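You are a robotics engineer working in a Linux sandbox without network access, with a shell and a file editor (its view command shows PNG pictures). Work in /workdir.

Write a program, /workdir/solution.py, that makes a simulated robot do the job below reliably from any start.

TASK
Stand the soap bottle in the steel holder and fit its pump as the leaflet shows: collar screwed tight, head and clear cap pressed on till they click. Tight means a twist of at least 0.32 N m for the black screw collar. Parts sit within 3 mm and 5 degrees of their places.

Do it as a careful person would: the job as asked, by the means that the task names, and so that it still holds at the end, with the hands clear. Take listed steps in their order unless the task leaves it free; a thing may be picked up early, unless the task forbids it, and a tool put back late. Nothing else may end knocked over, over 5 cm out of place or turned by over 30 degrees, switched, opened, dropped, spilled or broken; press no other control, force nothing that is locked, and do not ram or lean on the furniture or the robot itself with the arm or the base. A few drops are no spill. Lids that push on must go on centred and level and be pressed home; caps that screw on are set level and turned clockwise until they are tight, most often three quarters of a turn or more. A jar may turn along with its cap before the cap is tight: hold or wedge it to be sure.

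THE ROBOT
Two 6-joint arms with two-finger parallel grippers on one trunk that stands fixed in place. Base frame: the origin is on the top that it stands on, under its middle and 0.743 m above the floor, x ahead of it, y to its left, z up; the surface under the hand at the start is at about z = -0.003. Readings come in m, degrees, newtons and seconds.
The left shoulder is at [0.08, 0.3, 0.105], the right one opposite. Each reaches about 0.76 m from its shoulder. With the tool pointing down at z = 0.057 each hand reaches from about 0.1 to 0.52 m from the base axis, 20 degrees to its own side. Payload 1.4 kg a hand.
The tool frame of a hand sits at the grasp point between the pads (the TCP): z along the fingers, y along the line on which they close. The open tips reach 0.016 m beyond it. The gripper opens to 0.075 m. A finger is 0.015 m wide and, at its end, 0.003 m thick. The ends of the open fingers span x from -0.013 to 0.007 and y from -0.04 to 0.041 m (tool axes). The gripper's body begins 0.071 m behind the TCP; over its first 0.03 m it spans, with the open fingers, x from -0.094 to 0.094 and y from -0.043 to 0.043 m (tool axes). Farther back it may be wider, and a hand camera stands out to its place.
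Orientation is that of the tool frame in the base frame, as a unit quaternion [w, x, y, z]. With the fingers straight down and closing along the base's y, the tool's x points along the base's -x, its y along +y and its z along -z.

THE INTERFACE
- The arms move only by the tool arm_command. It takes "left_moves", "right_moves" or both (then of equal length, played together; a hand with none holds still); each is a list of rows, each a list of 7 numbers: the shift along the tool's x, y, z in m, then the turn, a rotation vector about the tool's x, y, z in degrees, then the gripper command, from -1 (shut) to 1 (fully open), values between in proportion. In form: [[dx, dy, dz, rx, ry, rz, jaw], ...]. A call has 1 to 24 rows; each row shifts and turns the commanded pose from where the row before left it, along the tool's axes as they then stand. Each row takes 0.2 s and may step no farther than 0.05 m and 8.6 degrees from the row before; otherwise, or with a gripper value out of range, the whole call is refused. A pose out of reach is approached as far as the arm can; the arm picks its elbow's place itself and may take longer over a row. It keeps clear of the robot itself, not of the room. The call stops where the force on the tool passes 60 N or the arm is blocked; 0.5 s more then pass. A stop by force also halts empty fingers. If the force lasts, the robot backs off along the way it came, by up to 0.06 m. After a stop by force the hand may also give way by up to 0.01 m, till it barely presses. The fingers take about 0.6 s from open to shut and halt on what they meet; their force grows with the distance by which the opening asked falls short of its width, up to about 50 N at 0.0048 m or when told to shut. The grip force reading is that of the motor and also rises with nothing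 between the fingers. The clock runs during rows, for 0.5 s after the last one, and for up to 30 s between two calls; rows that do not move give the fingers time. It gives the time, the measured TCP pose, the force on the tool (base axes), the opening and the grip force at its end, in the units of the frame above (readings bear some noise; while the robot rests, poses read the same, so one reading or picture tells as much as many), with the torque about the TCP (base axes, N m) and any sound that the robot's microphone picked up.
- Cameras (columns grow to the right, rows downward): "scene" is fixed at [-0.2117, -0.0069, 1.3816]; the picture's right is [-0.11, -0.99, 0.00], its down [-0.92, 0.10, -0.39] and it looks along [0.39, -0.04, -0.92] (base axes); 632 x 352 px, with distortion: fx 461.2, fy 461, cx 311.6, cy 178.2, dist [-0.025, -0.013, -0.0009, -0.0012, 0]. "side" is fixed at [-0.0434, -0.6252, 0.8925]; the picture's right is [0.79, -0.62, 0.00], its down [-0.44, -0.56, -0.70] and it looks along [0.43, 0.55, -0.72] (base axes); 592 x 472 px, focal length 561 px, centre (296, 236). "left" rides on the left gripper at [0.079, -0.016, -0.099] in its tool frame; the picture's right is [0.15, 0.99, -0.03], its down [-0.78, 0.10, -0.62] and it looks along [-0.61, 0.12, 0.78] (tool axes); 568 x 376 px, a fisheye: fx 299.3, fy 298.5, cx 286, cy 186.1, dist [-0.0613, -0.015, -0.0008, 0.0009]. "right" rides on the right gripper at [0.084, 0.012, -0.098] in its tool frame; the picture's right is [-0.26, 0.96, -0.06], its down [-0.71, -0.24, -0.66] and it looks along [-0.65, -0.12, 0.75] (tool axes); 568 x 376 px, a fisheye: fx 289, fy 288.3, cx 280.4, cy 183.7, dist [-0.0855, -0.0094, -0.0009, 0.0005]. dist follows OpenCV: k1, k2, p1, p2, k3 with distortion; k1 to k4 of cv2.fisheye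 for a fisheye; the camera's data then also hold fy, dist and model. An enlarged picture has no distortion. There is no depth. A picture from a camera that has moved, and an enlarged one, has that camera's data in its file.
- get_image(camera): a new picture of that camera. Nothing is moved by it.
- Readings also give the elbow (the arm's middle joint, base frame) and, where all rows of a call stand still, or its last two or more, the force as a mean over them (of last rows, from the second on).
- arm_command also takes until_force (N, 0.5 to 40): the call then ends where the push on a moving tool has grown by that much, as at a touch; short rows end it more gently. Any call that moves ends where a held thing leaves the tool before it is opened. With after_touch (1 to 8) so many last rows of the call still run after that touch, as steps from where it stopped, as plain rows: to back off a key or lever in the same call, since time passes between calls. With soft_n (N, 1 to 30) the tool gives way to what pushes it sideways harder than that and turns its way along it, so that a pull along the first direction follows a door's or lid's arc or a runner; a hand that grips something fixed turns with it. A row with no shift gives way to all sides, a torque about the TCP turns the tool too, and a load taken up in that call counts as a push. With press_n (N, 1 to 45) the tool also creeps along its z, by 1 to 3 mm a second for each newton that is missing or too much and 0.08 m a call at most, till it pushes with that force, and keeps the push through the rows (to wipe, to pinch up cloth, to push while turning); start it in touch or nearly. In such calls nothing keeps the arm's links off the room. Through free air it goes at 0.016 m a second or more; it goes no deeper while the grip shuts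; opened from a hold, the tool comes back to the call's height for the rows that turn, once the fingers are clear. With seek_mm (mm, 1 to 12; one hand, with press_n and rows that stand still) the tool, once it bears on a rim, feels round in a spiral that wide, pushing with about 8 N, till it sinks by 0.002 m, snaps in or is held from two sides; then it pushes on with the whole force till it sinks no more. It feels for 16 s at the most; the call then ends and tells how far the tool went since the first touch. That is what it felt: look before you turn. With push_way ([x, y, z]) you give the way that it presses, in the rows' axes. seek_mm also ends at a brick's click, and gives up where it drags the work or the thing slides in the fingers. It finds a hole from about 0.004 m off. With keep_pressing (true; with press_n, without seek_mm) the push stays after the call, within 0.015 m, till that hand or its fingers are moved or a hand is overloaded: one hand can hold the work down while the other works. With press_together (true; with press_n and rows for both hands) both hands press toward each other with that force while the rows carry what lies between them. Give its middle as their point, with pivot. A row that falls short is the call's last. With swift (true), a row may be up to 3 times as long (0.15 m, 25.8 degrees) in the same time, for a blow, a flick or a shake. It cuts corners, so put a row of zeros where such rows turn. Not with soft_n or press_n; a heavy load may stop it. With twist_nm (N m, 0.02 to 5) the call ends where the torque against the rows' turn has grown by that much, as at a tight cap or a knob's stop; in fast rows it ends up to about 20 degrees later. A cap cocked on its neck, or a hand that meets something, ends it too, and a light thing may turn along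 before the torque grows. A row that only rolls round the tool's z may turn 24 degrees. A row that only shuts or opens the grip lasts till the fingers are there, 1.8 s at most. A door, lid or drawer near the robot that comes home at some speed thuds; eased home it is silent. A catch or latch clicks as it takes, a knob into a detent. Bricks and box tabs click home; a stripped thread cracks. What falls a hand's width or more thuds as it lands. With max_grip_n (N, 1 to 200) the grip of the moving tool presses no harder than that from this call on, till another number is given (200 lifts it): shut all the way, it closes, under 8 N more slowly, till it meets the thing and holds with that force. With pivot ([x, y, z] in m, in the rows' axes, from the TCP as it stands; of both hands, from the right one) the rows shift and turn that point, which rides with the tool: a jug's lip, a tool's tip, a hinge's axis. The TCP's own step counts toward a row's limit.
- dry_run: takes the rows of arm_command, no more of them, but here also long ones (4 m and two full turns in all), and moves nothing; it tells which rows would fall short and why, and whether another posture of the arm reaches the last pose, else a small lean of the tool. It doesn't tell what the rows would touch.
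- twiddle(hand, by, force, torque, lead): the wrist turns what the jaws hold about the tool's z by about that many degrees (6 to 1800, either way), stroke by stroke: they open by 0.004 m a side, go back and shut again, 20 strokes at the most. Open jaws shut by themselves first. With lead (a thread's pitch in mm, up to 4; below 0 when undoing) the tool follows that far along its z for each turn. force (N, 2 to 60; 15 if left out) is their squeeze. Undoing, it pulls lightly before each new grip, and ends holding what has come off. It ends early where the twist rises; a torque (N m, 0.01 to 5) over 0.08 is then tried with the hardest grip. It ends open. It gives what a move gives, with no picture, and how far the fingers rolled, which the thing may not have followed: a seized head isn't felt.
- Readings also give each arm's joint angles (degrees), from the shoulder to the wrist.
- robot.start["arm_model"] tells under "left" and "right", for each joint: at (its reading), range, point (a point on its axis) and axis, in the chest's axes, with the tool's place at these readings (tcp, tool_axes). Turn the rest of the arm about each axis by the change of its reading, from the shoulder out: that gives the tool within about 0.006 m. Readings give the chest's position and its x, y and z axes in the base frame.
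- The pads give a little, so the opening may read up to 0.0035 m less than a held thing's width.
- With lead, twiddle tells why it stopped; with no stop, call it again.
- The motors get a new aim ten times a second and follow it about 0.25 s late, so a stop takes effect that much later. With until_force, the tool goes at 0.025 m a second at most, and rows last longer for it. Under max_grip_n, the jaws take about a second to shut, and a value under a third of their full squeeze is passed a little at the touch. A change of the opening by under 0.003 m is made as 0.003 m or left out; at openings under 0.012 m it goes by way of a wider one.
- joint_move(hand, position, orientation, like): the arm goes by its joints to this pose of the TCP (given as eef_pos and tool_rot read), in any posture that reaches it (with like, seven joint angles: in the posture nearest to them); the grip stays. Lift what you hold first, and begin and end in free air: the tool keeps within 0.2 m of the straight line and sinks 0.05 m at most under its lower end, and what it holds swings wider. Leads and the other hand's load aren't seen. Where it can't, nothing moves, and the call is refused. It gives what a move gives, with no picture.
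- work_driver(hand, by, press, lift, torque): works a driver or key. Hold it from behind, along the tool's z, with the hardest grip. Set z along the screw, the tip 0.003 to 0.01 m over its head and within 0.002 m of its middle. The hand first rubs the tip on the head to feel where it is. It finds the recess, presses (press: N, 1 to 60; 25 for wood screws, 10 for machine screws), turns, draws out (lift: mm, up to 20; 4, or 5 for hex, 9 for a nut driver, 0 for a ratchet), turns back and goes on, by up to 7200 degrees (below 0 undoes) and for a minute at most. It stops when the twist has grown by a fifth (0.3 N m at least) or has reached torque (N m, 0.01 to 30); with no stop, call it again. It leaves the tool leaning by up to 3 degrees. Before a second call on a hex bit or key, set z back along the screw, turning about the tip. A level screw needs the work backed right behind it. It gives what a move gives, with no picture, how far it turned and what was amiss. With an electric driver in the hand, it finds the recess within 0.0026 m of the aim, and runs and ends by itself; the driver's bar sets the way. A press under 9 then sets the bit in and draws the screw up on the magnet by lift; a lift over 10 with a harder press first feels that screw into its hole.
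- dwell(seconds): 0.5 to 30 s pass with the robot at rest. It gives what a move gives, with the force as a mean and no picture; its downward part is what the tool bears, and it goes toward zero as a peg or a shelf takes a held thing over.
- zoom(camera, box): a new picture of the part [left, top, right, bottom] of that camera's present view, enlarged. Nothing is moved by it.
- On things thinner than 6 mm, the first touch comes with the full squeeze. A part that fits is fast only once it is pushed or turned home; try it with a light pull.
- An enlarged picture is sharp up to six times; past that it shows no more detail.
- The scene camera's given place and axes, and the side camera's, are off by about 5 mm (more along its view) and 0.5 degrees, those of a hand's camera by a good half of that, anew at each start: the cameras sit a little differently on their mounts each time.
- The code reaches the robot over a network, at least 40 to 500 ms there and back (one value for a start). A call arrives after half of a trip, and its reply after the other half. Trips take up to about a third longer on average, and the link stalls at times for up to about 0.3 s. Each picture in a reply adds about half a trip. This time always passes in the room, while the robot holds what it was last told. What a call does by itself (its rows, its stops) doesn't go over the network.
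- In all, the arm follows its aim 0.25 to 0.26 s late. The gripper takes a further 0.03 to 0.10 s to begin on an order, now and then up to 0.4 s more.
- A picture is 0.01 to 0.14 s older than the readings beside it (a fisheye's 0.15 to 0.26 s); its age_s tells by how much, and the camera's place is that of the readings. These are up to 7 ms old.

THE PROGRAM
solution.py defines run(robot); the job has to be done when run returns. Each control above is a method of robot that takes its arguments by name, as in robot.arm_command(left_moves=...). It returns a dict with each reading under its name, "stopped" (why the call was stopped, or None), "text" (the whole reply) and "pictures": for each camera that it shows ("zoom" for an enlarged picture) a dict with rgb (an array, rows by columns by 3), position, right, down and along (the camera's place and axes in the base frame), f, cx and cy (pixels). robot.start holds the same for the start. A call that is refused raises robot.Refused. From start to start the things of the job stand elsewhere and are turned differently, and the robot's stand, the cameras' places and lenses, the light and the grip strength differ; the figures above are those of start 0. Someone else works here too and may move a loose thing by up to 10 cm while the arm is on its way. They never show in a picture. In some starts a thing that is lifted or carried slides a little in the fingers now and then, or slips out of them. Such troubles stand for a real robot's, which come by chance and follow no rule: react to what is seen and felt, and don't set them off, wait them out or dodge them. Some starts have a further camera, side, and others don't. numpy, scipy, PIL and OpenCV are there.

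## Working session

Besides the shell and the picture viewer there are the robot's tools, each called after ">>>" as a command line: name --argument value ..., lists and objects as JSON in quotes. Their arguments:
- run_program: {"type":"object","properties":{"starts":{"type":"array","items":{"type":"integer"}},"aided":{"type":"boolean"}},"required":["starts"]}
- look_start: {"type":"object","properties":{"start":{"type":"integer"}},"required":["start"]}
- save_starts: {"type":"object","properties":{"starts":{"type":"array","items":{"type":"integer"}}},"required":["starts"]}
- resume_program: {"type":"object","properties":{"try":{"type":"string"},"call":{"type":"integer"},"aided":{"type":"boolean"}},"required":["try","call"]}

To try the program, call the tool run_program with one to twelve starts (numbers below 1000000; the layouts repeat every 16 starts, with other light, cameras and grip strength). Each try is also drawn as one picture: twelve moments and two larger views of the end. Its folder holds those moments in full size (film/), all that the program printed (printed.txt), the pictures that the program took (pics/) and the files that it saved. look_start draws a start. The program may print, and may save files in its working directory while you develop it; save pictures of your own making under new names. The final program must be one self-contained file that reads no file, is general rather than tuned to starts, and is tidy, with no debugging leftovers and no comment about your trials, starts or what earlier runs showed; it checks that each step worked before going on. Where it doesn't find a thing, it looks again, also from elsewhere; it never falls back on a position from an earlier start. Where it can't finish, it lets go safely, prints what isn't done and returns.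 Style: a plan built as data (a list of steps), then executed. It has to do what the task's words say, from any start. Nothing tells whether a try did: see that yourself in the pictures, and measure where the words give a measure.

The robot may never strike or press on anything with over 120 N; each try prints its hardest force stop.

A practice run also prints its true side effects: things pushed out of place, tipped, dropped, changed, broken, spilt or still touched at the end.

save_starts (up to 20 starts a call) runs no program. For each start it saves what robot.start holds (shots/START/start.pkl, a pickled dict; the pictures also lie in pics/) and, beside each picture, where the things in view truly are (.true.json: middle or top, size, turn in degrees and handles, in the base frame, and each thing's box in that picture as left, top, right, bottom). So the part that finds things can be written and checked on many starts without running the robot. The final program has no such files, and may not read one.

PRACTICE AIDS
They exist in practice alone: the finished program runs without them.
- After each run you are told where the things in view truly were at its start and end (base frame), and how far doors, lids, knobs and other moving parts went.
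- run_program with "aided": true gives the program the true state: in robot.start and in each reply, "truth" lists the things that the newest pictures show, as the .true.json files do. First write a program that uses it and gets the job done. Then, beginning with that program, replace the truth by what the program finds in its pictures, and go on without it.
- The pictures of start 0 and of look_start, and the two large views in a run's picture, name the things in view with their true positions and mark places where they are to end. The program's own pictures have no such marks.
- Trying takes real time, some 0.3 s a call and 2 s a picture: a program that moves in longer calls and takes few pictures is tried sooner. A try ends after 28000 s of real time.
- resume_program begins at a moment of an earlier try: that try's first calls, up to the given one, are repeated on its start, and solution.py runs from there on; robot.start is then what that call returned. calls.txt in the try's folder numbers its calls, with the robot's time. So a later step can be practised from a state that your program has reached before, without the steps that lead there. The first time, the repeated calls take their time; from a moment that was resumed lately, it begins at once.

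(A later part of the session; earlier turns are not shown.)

View /workdir/v/a.png

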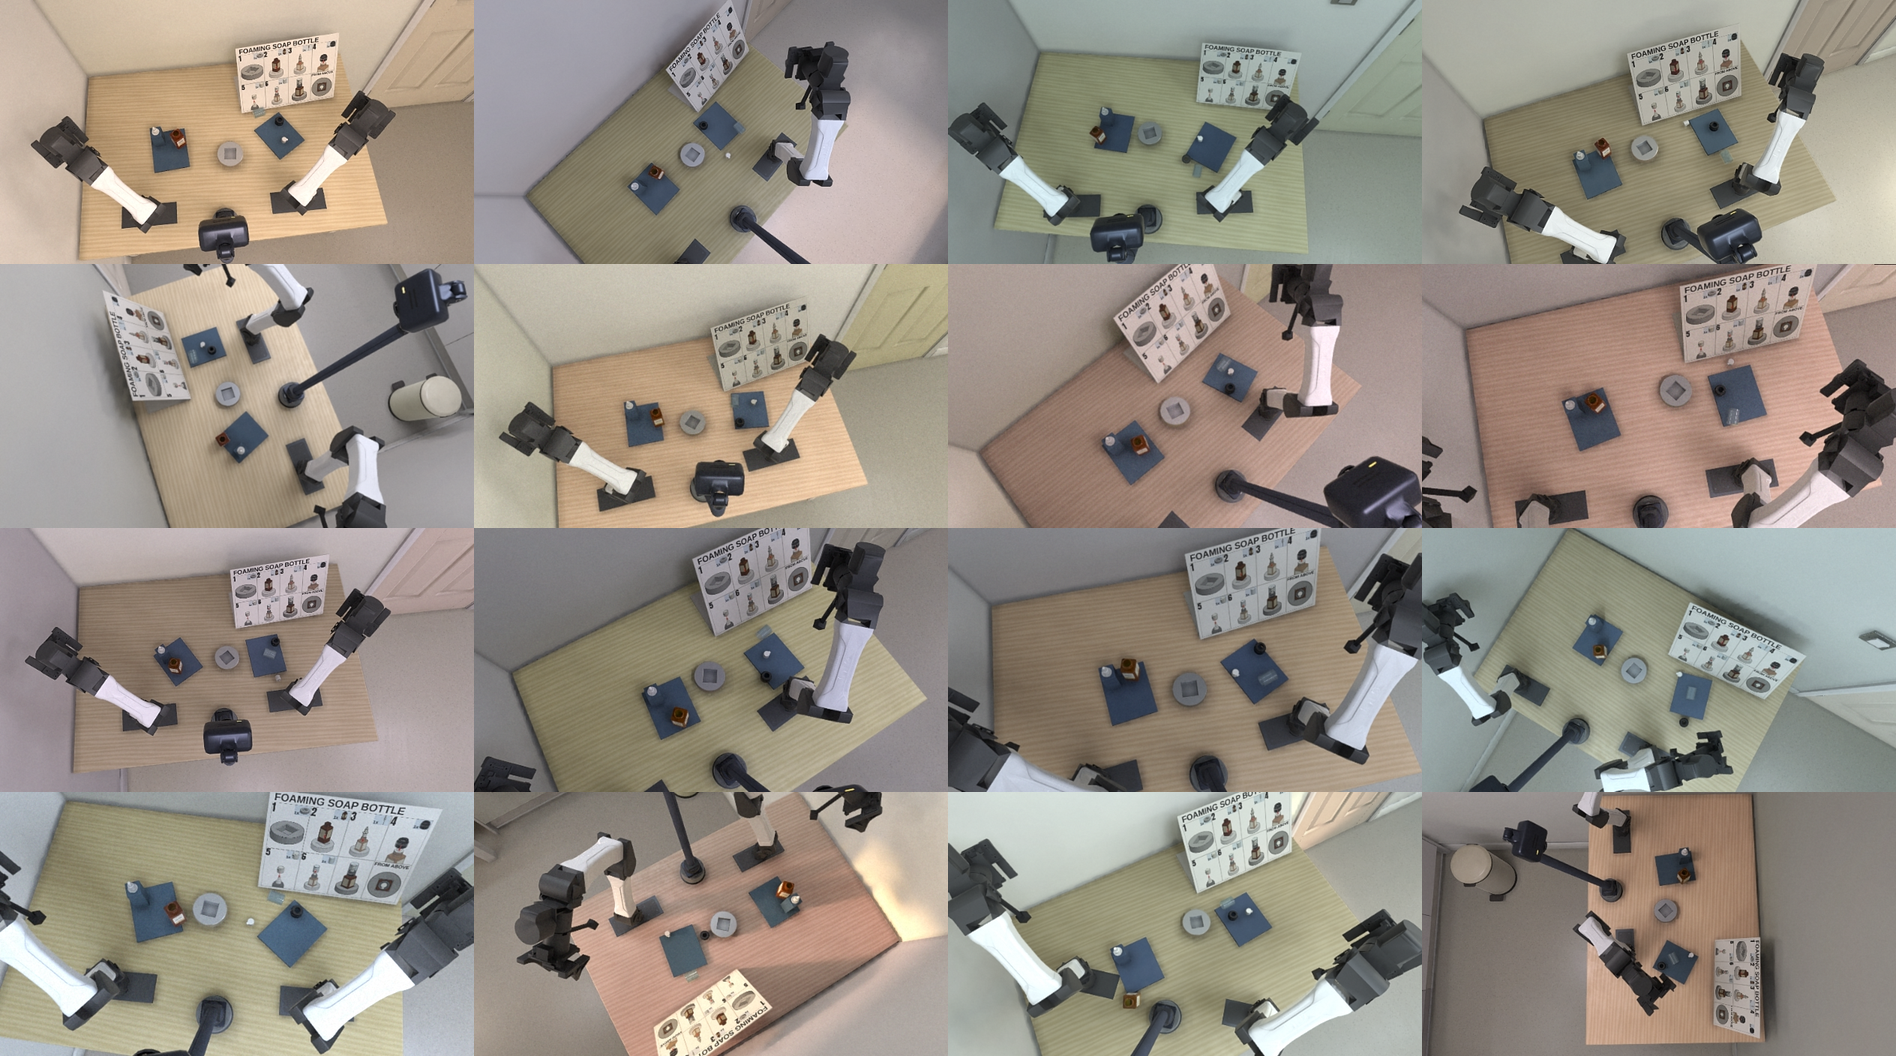

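```bash
cd /workdir && cat build.sh && wc -l src/*.py && cat src/00_head.py src/10_geom.py src/20_arm.py
```

```text
#!/bin/sh
# concatenates src/*.py (and any experiment files given) into solution.py
cd /workdir; python3 - "$@" <<'PY'
import sys,glob
parts=[open(f).read().strip('\n') for f in sorted(glob.glob('src/*.py'))]
open('dev/lib.py','w').write('\n\n\n'.join(parts)+'\n')
open('solution.py','w').write('\n\n\n'.join(parts+[open(f).read().strip('\n') for f in sys.argv[1:]])+'\n')
PY
python3 -m py_compile solution.py
   18 src/00_head.py
   96 src/10_geom.py
  145 src/20_arm.py
  118 src/30_view.py
  129 src/40_shape.py
   93 src/50_fit.py
  599 total
"""Stands the soap bottle in the steel holder and fits pump, collar, head and clear cap."""
import itertools
import math
from collections import namedtuple

import cv2
import numpy as np
from numpy.linalg import inv, norm
from scipy.spatial import ConvexHull
from scipy.spatial.transform import Rotation

MM = 0.001
DEG = math.pi / 180
UP = np.array([0.0, 0.0, 1.0])


class Setback(Exception):
    """A step did not work; it may be tried again."""
# ---------------------------------------------------------------- poses (4 x 4 matrices)

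def turn(vector):
    """The pose that turns by a rotation vector."""
    result = np.eye(4)
    result[:3, :3] = cv2.Rodrigues(np.array(vector, float))[0]
    return result


def shift(x=0.0, y=0.0, z=0.0):
    result = np.eye(4)
    result[:3, 3] = x, y, z
    return result


def turn_x(angle):
    return turn([angle, 0, 0])


def turn_y(angle):
    return turn([0, angle, 0])


def turn_z(angle):
    return turn([0, 0, angle])


def place(pose):
    return pose[:3, 3].copy()


def axis(pose, index=2):
    return pose[:3, index].copy()


def at(point, pose):
    """The orientation of a pose, put at a point."""
    result = pose.copy()
    result[:3, 3] = point
    return result


def apply(pose, points):
    return np.asarray(points) @ pose[:3, :3].T + pose[:3, 3]


def from_steps(steps):
    """The pose for three shifts and a rotation vector."""
    return at(steps[:3], turn(steps[3:6]))


def to_steps(pose):
    return np.r_[pose[:3, 3], Rotation.from_matrix(pose[:3, :3]).as_rotvec()]


def about(point, rotation):
    """A rotation carried out about a point."""
    return shift(*point) @ rotation @ shift(*-np.asarray(point))


def unit(vectors):
    return vectors / (norm(vectors, axis=-1, keepdims=True) + 1e-12)


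def angle_between(a, b):
    return math.atan2(norm(np.cross(a, b)), np.dot(a, b))


def align(a, b):
    """The smallest rotation that takes direction a to direction b."""
    normal = np.cross(a, b)
    if norm(normal) < 1e-9:
        normal = np.cross(a, np.roll(a, 1) + [0.1, 0.2, 0.4])
    return turn(unit(normal) * angle_between(a, b))


def heading(vector):
    return math.atan2(vector[1], vector[0])


def wrap(angle, period=2 * math.pi):
    return (angle + period / 2) % period - period / 2


def straight(start, end, step, step_angle=6 * DEG):
    """Poses along the straight way from start (left out) to end."""
    rotation = to_steps(inv(start) @ end)[3:]
    way = place(end) - place(start)
    count = int(max(norm(way) / step, norm(rotation) / step_angle)) + 1
    return [at(place(start) + way * part, start @ turn(rotation * part))
            for part in np.arange(1, count + 1) / count]


def hand_pose(point, facing, lean=0.0, roll=0.0):
    """A tool pose: fingers down, then leant so that they point toward the heading `facing`."""
    return at(point, turn_z(facing) @ turn_y(math.pi - lean) @ turn_z(roll))
# ---------------------------------------------------------------- arms

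class Chain:
    """Kinematics of one arm. Joints: base, shoulder, elbow, wrist pitch, wrist swing, roll."""

    SHOULDER, UPPER, FORE, FORE_RISE, WRIST = 0.02, 0.264, 0.245, 0.06, 0.074
    TOOL = shift(0.1663, 0, -0.044) @ turn_y(90 * DEG)
    LOW = np.array([-145, -88, -88, -88, -88, -118]) * DEG
    HIGH = np.array([145, 118, 85, 88, 88, 118]) * DEG

    def __init__(self, start, name):
        points = np.array(start["arm_model"][name]["point"]) + start["chest position"]
        self.base = np.r_[points[0, :2], points[1, 2]]

    def frames(self, q):
        """The poses of shoulder, elbow, wrist, hand and tool."""
        shoulder = at(self.base, turn_z(q[0])) @ at([self.SHOULDER, 0, 0], turn_y(q[1]))
        elbow = shoulder @ at([0, 0, self.UPPER], turn_y(q[2]))
        wrist = elbow @ at([self.FORE, 0, self.FORE_RISE], turn_y(q[3]))
        hand = wrist @ at([self.WRIST, 0, 0], turn_z(q[4]))
        return shoulder, elbow, wrist, hand, hand @ turn_x(q[5]) @ self.TOOL

    def tool(self, q):
        return self.frames(q)[-1]

    def joints(self, tool):
        """The joint angles for a tool pose, limits aside, or None if it is too far."""
        hand = tool @ inv(self.TOOL)
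        reach = place(hand) - self.base
        base = heading(reach)
        local = turn_z(-base) @ hand
        swing = math.asin(np.clip(local[1, 0], -1, 1))
        pitch = wrap(math.atan2(-local[2, 0], local[0, 0]) - 1) + 1
        rolled = turn_z(-swing) @ turn_y(-pitch) @ local
        x = math.hypot(*reach[:2]) - self.SHOULDER - self.WRIST * math.cos(pitch)
        z = reach[2] + self.WRIST * math.sin(pitch)
        fore = math.hypot(self.FORE, self.FORE_RISE)
        cosine = (x * x + z * z - self.UPPER ** 2 - fore ** 2) / (2 * self.UPPER * fore)
        if abs(cosine) > 0.995:
            return None
        bend = math.acos(cosine)
        shoulder = math.atan2(x, z) - math.atan2(fore * math.sin(bend), self.UPPER + fore * cosine)
        elbow = bend - math.atan2(self.FORE, self.FORE_RISE)
        return np.array([base, shoulder, elbow, pitch - shoulder - elbow, swing,
                         math.atan2(rolled[2, 1], rolled[1, 1])])


class Arm:
    """One arm, moved by true tool poses: the joints' offsets and friction are allowed for."""

    SLACK = np.array([0.3, 0.6, 0.45, 0.47, 0.5, 0.5]) * DEG  # how far a joint trails its aim
    WIDEST = 0.075
    ROWS = 24

    def __init__(self, robot, name):
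        self.robot, self.name = robot, name
        self.chain = Chain(robot.start, name)
        self.offset = np.zeros(6)
        self.width = self.WIDEST
        self.sounds = []
        self.note(robot.start)
        self.aim = self.q.copy()
        self.lens = robot.start["pictures"][name]
        self.stated_mount = inv(self.chain.tool(self.q)) @ camera_pose(self.lens)
        self.mount = self.stated_mount.copy()

    def note(self, reply):
        """Takes over the readings of a reply."""
        read = shift(*reply[self.name + "_eef_pos"])
        read[:3, :3] = Rotation.from_quat(np.roll(reply[self.name + "_tool_rot"], -1)).as_matrix()
        self.q = self.chain.joints(read)
        self.opening = reply[self.name + "_opening"]
        self.force = np.array(reply[self.name + "_wrist_force"])
        self.torque = np.array(reply[self.name + "_ft_torque"])
        self.reply = reply

    @property
    def tool(self):
        return self.chain.tool(self.q + self.offset)

    def joints(self, tool, margin=1.0 * DEG):
        """The joint readings at a true tool pose, or None if it is out of reach."""
        q = self.chain.joints(tool)
        if q is None:
            return None
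        q -= self.offset
        return q if np.all((q > Chain.LOW + margin) & (q < Chain.HIGH - margin)) else None

    def needed(self, tool):
        q = self.joints(tool, 0.0)
        if q is None:
            raise Setback(f"the {self.name} hand can't reach that far")
        return q

    def play(self, aims, free=True, **options):
        """Sends joint aims as rows; False if that was cut short. `free`: it ends in free air."""
        jaw = float(np.clip(2 * self.width / self.WIDEST - 1, -1, 1))
        for first in range(0, len(aims), self.ROWS):
            batch = np.clip(aims[first:first + self.ROWS], Chain.LOW, Chain.HIGH)
            poses = [self.chain.tool(q) for q in (self.aim, *batch)]
            steps = [to_steps(inv(a) @ b) for a, b in zip(poses, poses[1:])]
            rows = [[*step[:3].round(6).tolist(), *(step[3:] / DEG).round(4).tolist(), jaw]
                    for step in steps]
            reply = self.robot.arm_command(**{self.name + "_moves": rows}, **options)
            self.note(reply)
            if reply["stopped"] or "out of reach" in reply["text"]:
                self.aim = self.q.copy()
                return False
            self.aim = batch[-1]
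        if free:
            self.aim = self.q + np.clip(self.aim - self.q, -1.2 * self.SLACK, 1.2 * self.SLACK)
        return True

    def follow(self, path, **options):
        """Moves through joint readings, each joint aimed ahead by its slack."""
        aims, lead, last = [], self.aim - self.q, self.q
        for q in path:
            lead = np.clip(lead + 3 * (q - last), -0.85 * self.SLACK, 0.85 * self.SLACK)
            aims.append(q + lead)
            last = q
        return self.play(aims, **options)

    def line(self, tool, step=0.02, **options):
        """Moves straight to a true tool pose, by `step` metres a row."""
        return self.follow([self.needed(pose) for pose in straight(self.tool, tool, step, 4 * DEG)],
                           **options)

    def settle(self, tool, point=(0, 0, 0), within=0.6 * MM, tries=10):
        """Nudges the joints till a point of the tool is where the pose `tool` puts it."""
        goal = self.needed(tool)
        eager = np.full(6, 0.55)
        for _ in range(tries):
            miss = (apply(tool, point) - apply(self.tool, point)) * [1, 1, 0.5]
            if norm(miss) < within and norm(to_steps(inv(self.tool) @ tool)[3:]) < 0.8 * DEG:
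                break
            before, error = self.q, goal - self.q
            wanted = np.abs(error) > np.array([0.04, 0.06, 0.06, 0.08, 0.1, 0.25]) * DEG
            self.play([self.q + wanted * (error + np.sign(error) * eager * self.SLACK)])
            stuck = wanted & ((self.q - before) * np.sign(error) < 0.3 * np.abs(error))
            passed = wanted & ((goal - self.q) * np.sign(error) < -0.05 * DEG)
            eager = np.clip(eager + 0.2 * stuck - 0.2 * passed, 0.3, 1.6)

    def grip(self, width, force=200, free=True):
        self.width = min(width, self.WIDEST)
        self.play([self.aim], free=free, max_grip_n=force)
```

```bash
cd /workdir && cat src/30_view.py src/40_shape.py src/50_fit.py
```

```text
# ---------------------------------------------------------------- pictures

def camera_pose(picture):
    pose = shift(*picture["position"])
    axes = np.array([picture["right"], picture["down"], picture["along"]]).T
    pose[:3, :3] = Rotation.from_matrix(axes).as_matrix()
    return pose


def lens_pixels(lens, points):
    """The pixels of points that are given in a camera's own frame."""
    points = np.asarray(points)
    across = norm(points[..., :2], axis=-1) + 1e-12
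    if lens.get("model") == "fisheye":
        radius = np.arctan2(across, points[..., 2])
        radius = radius * np.polyval([*lens["dist"][::-1], 1], np.minimum(radius, 1.3) ** 2)
    else:
        radius = across / np.maximum(points[..., 2], 1e-3)
        if "dist" in lens:
            radius = radius * np.polyval([*lens["dist"][1::-1], 1], np.minimum(radius, 1.0) ** 2)
    focal = [lens["f"], lens.get("fy", lens["f"])]
    return points[..., :2] * (radius / across)[..., None] * focal + [lens["cx"], lens["cy"]]


def zoom_on(robot, name, lens, pose, point, radius):
    """An enlarged picture that holds a ball about a point."""
    middle = apply(inv(pose), point)
    right = unit(np.cross([0, 1, 0], middle))
    down = unit(np.cross(middle, right))
    pixels = lens_pixels(lens, middle + radius * np.array([right, -right, down, -down]))
    size = np.array(lens["rgb"].shape[1::-1])
    low = np.clip(pixels.min(0), 0, size - 30)
    high = np.clip(pixels.max(0), low + 30, size)
    return robot.zoom(camera=name, box=[*low.tolist(), *high.tolist()])["pictures"]["zoom"]


class View:
    """A picture with the pose of its camera, and the edges in it."""

    DIRECTIONS = 12

    def __init__(self, picture, pose, riders=(), fixtures=()):
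        """Riders move with the camera and fixtures don't; both hide things, each with a margin."""
        self.lens, self.pose, self.rgb = picture, pose, picture["rgb"]
        self.riders, self.fixtures, self.maps = list(riders), list(fixtures), {}
        self.size = np.array(self.rgb.shape[1::-1])
        self.tones = np.log(self.rgb.astype(np.float32) + np.float32(0.15 * self.rgb.mean() + 4))
        self.smooth = cv2.GaussianBlur(self.tones, (0, 0), 0.9)

    def screens(self, pose):
        """What hides things from the camera at that pose."""
        return self.fixtures + [(Body(body.shape, pose @ body.frame), margin)
                                for body, margin in self.riders]

    def pixels(self, points):
        return lens_pixels(self.lens, apply(inv(self.pose), points))

    def holds(self, pixels, border=3):
        return np.all((pixels >= border) & (pixels < self.size - 1 - border), axis=-1)

    def rays(self, pixels):
        """The directions of the pixels of an enlarged picture."""
        flat = (np.asarray(pixels) - [self.lens["cx"], self.lens["cy"]]) / self.lens["f"]
        return unit(flat @ self.pose[:3, :2].T + self.pose[:3, 2])

    def on_level(self, pixels, height):
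        rays, eye = self.rays(pixels), place(self.pose)
        return eye + rays * (height - eye[2]) / rays[..., 2:]

    def magnification(self, point):
        """Pixels to the metre at a point."""
        return self.lens["f"] / max(apply(inv(self.pose), point)[2], 0.02)

    def nearest_edges(self, pixels, normals, reach):
        """For each pixel, how far along its normal the likeliest edge lies, and how clear it is."""
        steps = np.arange(-int(reach) - 2, int(reach) + 3)
        along = normals[:, ::-1] * [1, -1]
        profiles = np.mean([sample(self.smooth, (pixels + side * along)[:, None]
                                   + steps[:, None] * normals[:, None])
                            for side in (-3, -1, 1, 3)], axis=0)
        slope = norm(profiles[:, 2:] - profiles[:, :-2], axis=2)
        before, here, after = slope[:, :-2], slope[:, 1:-1], slope[:, 2:]
        peak = 0.5 * (before - after) / np.minimum(before - 2 * here + after, -1e-6)
        offsets = steps[2:-2] + np.clip(peak, -0.5, 0.5)
        clear = here ** 2 / (here ** 2 + 0.03 ** 2) * ((here >= before) & (here >= after))
        best = np.arange(len(pixels)), np.argmax(clear * np.exp(-(offsets / reach) ** 2), axis=1)
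        return offsets[best], clear[best] * self.holds(pixels)

    def edge_maps(self, shrink):
        """For each direction, where the shrunk picture has a thin edge across it (0 to 1)."""
        if shrink in self.maps:
            return self.maps[shrink]
        small = cv2.resize(self.tones, None, fx=1 / shrink, fy=1 / shrink,
                           interpolation=cv2.INTER_AREA)
        small = cv2.GaussianBlur(small, (0, 0), 0.7)
        dx, dy = (cv2.Scharr(small, -1, *order, scale=1 / 16) for order in ((1, 0), (0, 1)))
        xx, yy, xy = (dx * dx).sum(2), (dy * dy).sum(2), (dx * dy).sum(2)
        direction = 0.5 * np.arctan2(2 * xy, xx - yy)
        slope = np.sqrt(xx + yy)
        grid = np.dstack(np.meshgrid(np.arange(slope.shape[1]), np.arange(slope.shape[0])))
        across = np.dstack([np.cos(direction), np.sin(direction)])
        crest = slope >= np.maximum(sample(slope, grid + across), sample(slope, grid - across))
        beside = np.minimum(sample(slope, grid + 2.5 * across), sample(slope, grid - 2.5 * across))
        sharp = np.maximum(slope - beside, 0) ** 2
        clear = crest * sharp / (sharp + 0.04 ** 2)
        maps = []
        for index in range(self.DIRECTIONS):
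            off = wrap(direction - index * math.pi / self.DIRECTIONS, math.pi)
            facing = (clear * np.exp(-(off / (20 * DEG)) ** 2)).astype(np.float32)
            maps.append(np.minimum(2.3 * cv2.GaussianBlur(facing, (0, 0), 0.9), 1))
        self.maps[shrink] = np.array(maps)
        return self.maps[shrink]


def sample(image, pixels):
    """An image's values at a grid of pixels."""
    return cv2.remap(image, np.asarray(pixels, np.float32), None, cv2.INTER_LINEAR,
                     borderMode=cv2.BORDER_REPLICATE)
# ---------------------------------------------------------------- shapes (measures in mm)

def ring(radius, height, count=32):
    angles = (np.arange(count) + 0.5) * 2 * math.pi / count
    return np.c_[radius * np.cos(angles), radius * np.sin(angles), np.full(count, height)]


def oblong(half_x, half_y, height):
    return np.array([[1, 1, 1], [-1, 1, 1], [-1, -1, 1], [1, -1, 1]]) * [half_x, half_y, height]


def block(xs, ys, zs):
    return np.array(list(itertools.product(xs, ys, zs)), float)


class Shape:
    """Convex solids that hide and collide, and the edges that show in a picture."""

    def __init__(self, opaque=True):
        self.opaque = opaque
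        self.points, self.tangents = np.zeros((0, 3)), np.zeros((0, 3))
        self.walls, self.solids, self.corners = [], [], []

    def solid(self, *corners):
        corners = np.vstack(corners) * MM
        self.corners.append(corners)
        self.solids.append(np.unique(ConvexHull(corners).equations.round(7), axis=0))
        return self

    def edge(self, points, tangents):
        self.points = np.vstack([self.points, points * MM])
        self.tangents = np.vstack([self.tangents, unit(tangents + 0 * points)])
        return self

    def line(self, start, end, count):
        way = np.subtract(end, start)
        return self.edge(start + np.outer((np.arange(count) + 0.5) / count, way), way)

    def loop(self, corners, count):
        for start, end in zip(corners, np.roll(corners, 1, axis=0)):
            self.line(start, end, count)
        return self

    def circle(self, radius, height):
        points = ring(radius, height, 48 if radius > 6 else 24)
        return self.edge(points, np.cross(UP, points))

    def lathe(self, *profile):
        """A convex turned body through (radius, height) pairs."""
        for point in profile:
            self.circle(*point)
        self.walls += [np.array(pair) * MM for pair in zip(profile, profile[1:])
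                       if abs(pair[1][1] - pair[0][1]) > 3]
        return self.solid(*[ring(*point) for point in profile])

    def outline(self, eye):
        """Points and tangents of all edges, with the outlines of round walls as an eye sees them."""
        points, tangents = [self.points], [self.tangents]
        distance = math.hypot(*eye[:2])
        for wall, side in itertools.product(self.walls, (1, -1)):
            if distance > 1.2 * wall[0, 0]:
                angle = heading(eye) + side * math.acos(wall[0, 0] / distance)
                start, end = wall[:, [0, 0, 1]] * [math.cos(angle), math.sin(angle), 1]
                count = 14 if norm(end - start) > 12 * MM else 6
                points.append(start + np.outer((np.arange(count) + 0.5) / count, end - start))
                tangents.append(np.tile(unit(end - start), (count, 1)))
        return np.vstack(points), np.vstack(tangents)

    def hides(self, points, eye, margin):
        """Which points lie behind a solid that is grown by the margin."""
        hidden = np.zeros(len(points), bool)
        for planes in self.solids:
            here = points @ planes[:, :3].T + planes[:, 3] - margin
            there = planes[:, :3] @ eye + planes[:, 3] - margin
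            cut = here / (here - there + 1e-15)
            enters = np.where(here > 0, np.where(there > 0, 2, cut), 0).max(axis=1)
            leaves = np.where((here <= 0) & (there > 0), cut, 1).min(axis=1)
            hidden |= enters < leaves
        return hidden

    def gaps(self, points):
        """About how far each point lies outside the solids."""
        return np.min([(points @ planes[:, :3].T + planes[:, 3]).max(axis=1)
                       for planes in self.solids], axis=0)


def holder_shape():
    shape = Shape().lathe((53, 4.5), (53, 30.5), (51.5, 32)).solid(ring(50, 0), ring(50, 5))
    return shape.loop(oblong(24.8, 24.8, 32), 14)


def bottle_shape():
    shape = Shape().solid(*[oblong(*sides, z) for z in (1, 85) for sides in ((22, 18.6), (18.6, 22))],
                          oblong(20, 18, 87), oblong(18, 20, 87))
    for side in range(4):
        def face(*points, side=side):
            return apply(turn_z(side * 90 * DEG), points)
        for y in (18.6, -18.6):
            shape.line(*face((22, y, 5), (22, y, 82)), 12)
        for x, z in ((22, 85), (20, 87), (22, 1.5)):
            shape.line(*face((x, -17, z), (x, 17, z)), 8)
        shape.loop(face((22.1, -16, 29.8), (22.1, 16, 29.8), (22.1, 16, 78.2), (22.1, -16, 78.2)), 10)
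    return shape.lathe((14.3, 87), (14.3, 106)).circle(11.5, 106)


def pump_shape():
    shape = Shape().lathe((2.2, -96), (2.2, -34)).lathe((3.6, -34), (11, -27), (11, 0))
    shape.lathe((14.5, 0), (14.5, 2.4)).lathe((8.65, 3.7), (8.65, 23.8), (7.45, 25))
    return shape.lathe((3.85, 26), (3.85, 39.5), (2.85, 40.5))


def collar_shape():
    shape = Shape().lathe((18.7, 0.3), (18.7, 17), (17.5, 18.4))
    return shape.lathe((15.95, 19.3), (15.95, 25.05), (15, 26)).circle(9.4, 26)


def head_shape():
    shape = Shape().lathe((10.05, 1.15), (10.05, 19.85), (8.87, 21))
    shape.solid(block((0, 14.35), (-3.8, 3.8), (14.3, 19.35)))
    mouth = oblong(3.8, 2.5, 14.35)[:, [2, 0, 1]] + [0, 0, 16.83]
    for corner in mouth:
        shape.line(corner - [0.5, 0, 0], corner - [4.3, 0, 0], 4)
    return shape.loop(mouth, 5)


def cap_shape():
    shape = Shape(opaque=False).circle(17.6, 0).circle(16.35, 47.05).circle(18.4, 49.6)
    shape.walls += [np.array([[radius, 1], [radius, 47]]) * MM for radius in (18.75, 16.35)]
    return shape.solid(ring(18.75, 0), ring(18.75, 50))
# ---------------------------------------------------------------- laying shapes over pictures

Body = namedtuple("Body", "shape frame")  # the frame is a pose that may also scale
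Match = namedtuple("Match", "values score scores")


def scaled(factor):
    return np.diag([factor, factor, factor, 1.0])


def visible_edges(body, eye, bodies, screens=()):
    """The edge points of a body, and their tangents, that neither bodies nor screens hide."""
    points, tangents = body.shape.outline(apply(inv(body.frame), eye))
    covers = [(other, -0.15 * MM) for other in bodies if other.shape.opaque] + list(screens)
    for other, margin in covers:
        back = inv(other.frame)
        shown = ~other.shape.hides(apply(back @ body.frame, points), apply(back, eye), margin)
        points, tangents = points[shown], tangents[shown]
    return points, tangents


def edge_pixels(lens, frame, points, tangents):
    """Pixels and picture normals of edge points; the frame leads into the camera's."""
    pixels = lens_pixels(lens, apply(frame, points))
    along = unit(lens_pixels(lens, apply(frame, points + 1e-5 * tangents)) - pixels)
    return pixels, along[:, ::-1] * [1, -1]


def fit(views, arrange, spread, reaches=(8, 5, 3, 2), start=None):
    """Finds the values for which bodies' edges lie best on those of the pictures.

    arrange(values) gives the views' camera poses and the bodies. The values are expected to
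    lie within `spread` of zero. Each round looks for edges within its reach, in pixels.
    """
    spread = np.asarray(spread, float)
    values = np.zeros(len(spread)) if start is None else np.array(start, float)
    for number, reach in enumerate((*reaches, None)):
        cameras, bodies = arrange(values)
        if number % 3 == 0:
            edges = {(v, b): visible_edges(body, place(cameras[v]), bodies, view.screens(cameras[v]))
                     for v, view in enumerate(views) for b, body in enumerate(bodies)}
        varied = [arrange(values + 1e-3 * step) for step in np.diag(spread)] if reach else []
        rows, tally = [], np.zeros((len(views), len(bodies), 2))
        for (v, b), (points, tangents) in edges.items():
            view, frame = views[v], inv(cameras[v]) @ bodies[b].frame
            pixels, normals = edge_pixels(view.lens, frame, points, tangents)
            shown = view.holds(pixels)
            if shown.sum() < 4:
                continue
            points, pixels, normals = points[shown], pixels[shown], normals[shown]
            offsets, clear = view.nearest_edges(pixels, normals, reach or 3)
            seen = apply(frame, points)
            blur = math.hypot(1.1, 0.2 * MM * view.lens["f"] / np.median(norm(seen, axis=1)))
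            tally[v, b] = np.sum(clear * np.exp(-(offsets / blur) ** 2)), len(points)
            if reach:
                moved = lens_pixels(view.lens, seen[:, None] + 1e-6 * np.eye(3)) - pixels[:, None]
                slopes = np.einsum("nij,nj->ni", moved, normals) / 1e-6
                changes = np.array([(inv(c[v]) @ o[b].frame - frame)[:3].ravel() for c, o in varied])
                levers = slopes[:, :, None] * np.c_[points, np.ones(len(points))][:, None]
                rows.append(np.c_[levers.reshape(-1, 12) @ changes.T / 1e-3, offsets,
                                  clear / (4 * blur ** 2 + reach ** 2)])
        if rows:
            table = np.vstack(rows)
            slopes, offsets, trust = table[:, :-2], table[:, -2], table[:, -1]
            step = np.zeros(len(spread))
            for _ in range(5):
                weights = trust / (1 + ((slopes @ step - offsets) / (0.35 * reach)) ** 2)
                step = np.linalg.solve(slopes.T * weights @ slopes + np.eye(len(spread)),
                                       slopes.T @ (weights * offsets) - values / spread)
            values = values + step * spread
    return Match(values, tally[..., 0].sum() / (tally[..., 1].sum() + 10),
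                 tally[..., 0] / (tally[..., 1] + 10))


def slide(view, bodies, radius, shrink):
    """Slides bodies' edges over a picture: the best score and its shift, in pixels."""
    maps = view.edge_maps(shrink)
    found = [edge_pixels(view.lens, inv(view.pose) @ body.frame,
                         *visible_edges(body, place(view.pose), bodies, view.screens(view.pose)))
             for body in bodies]
    pixels, normals = (np.vstack(part) for part in zip(*found))
    shown = view.holds(pixels)
    directions = np.round(np.arctan2(normals[:, 1], normals[:, 0]) / math.pi * len(maps)) % len(maps)
    cells = np.unique(np.c_[directions, (pixels + 0.5) / shrink][shown].astype(int), axis=0)
    span = int(min(radius / shrink, 60)) + 1
    maps = np.pad(maps, ((0, 0), (span, span + 1), (span, span + 1)))
    total = np.zeros((2 * span + 1, 2 * span + 1), np.float32)
    for direction, column, row in cells:
        total += maps[direction, row:row + 2 * span + 1, column:column + 2 * span + 1]
    away = np.linspace(-1, 1, 2 * span + 1) ** 2
    total *= 1 - 0.1 * (away + away[:, None])
    _, best, _, where = cv2.minMaxLoc(total)
    return best / (len(cells) + 10), (np.array(where) - span) * shrink
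```

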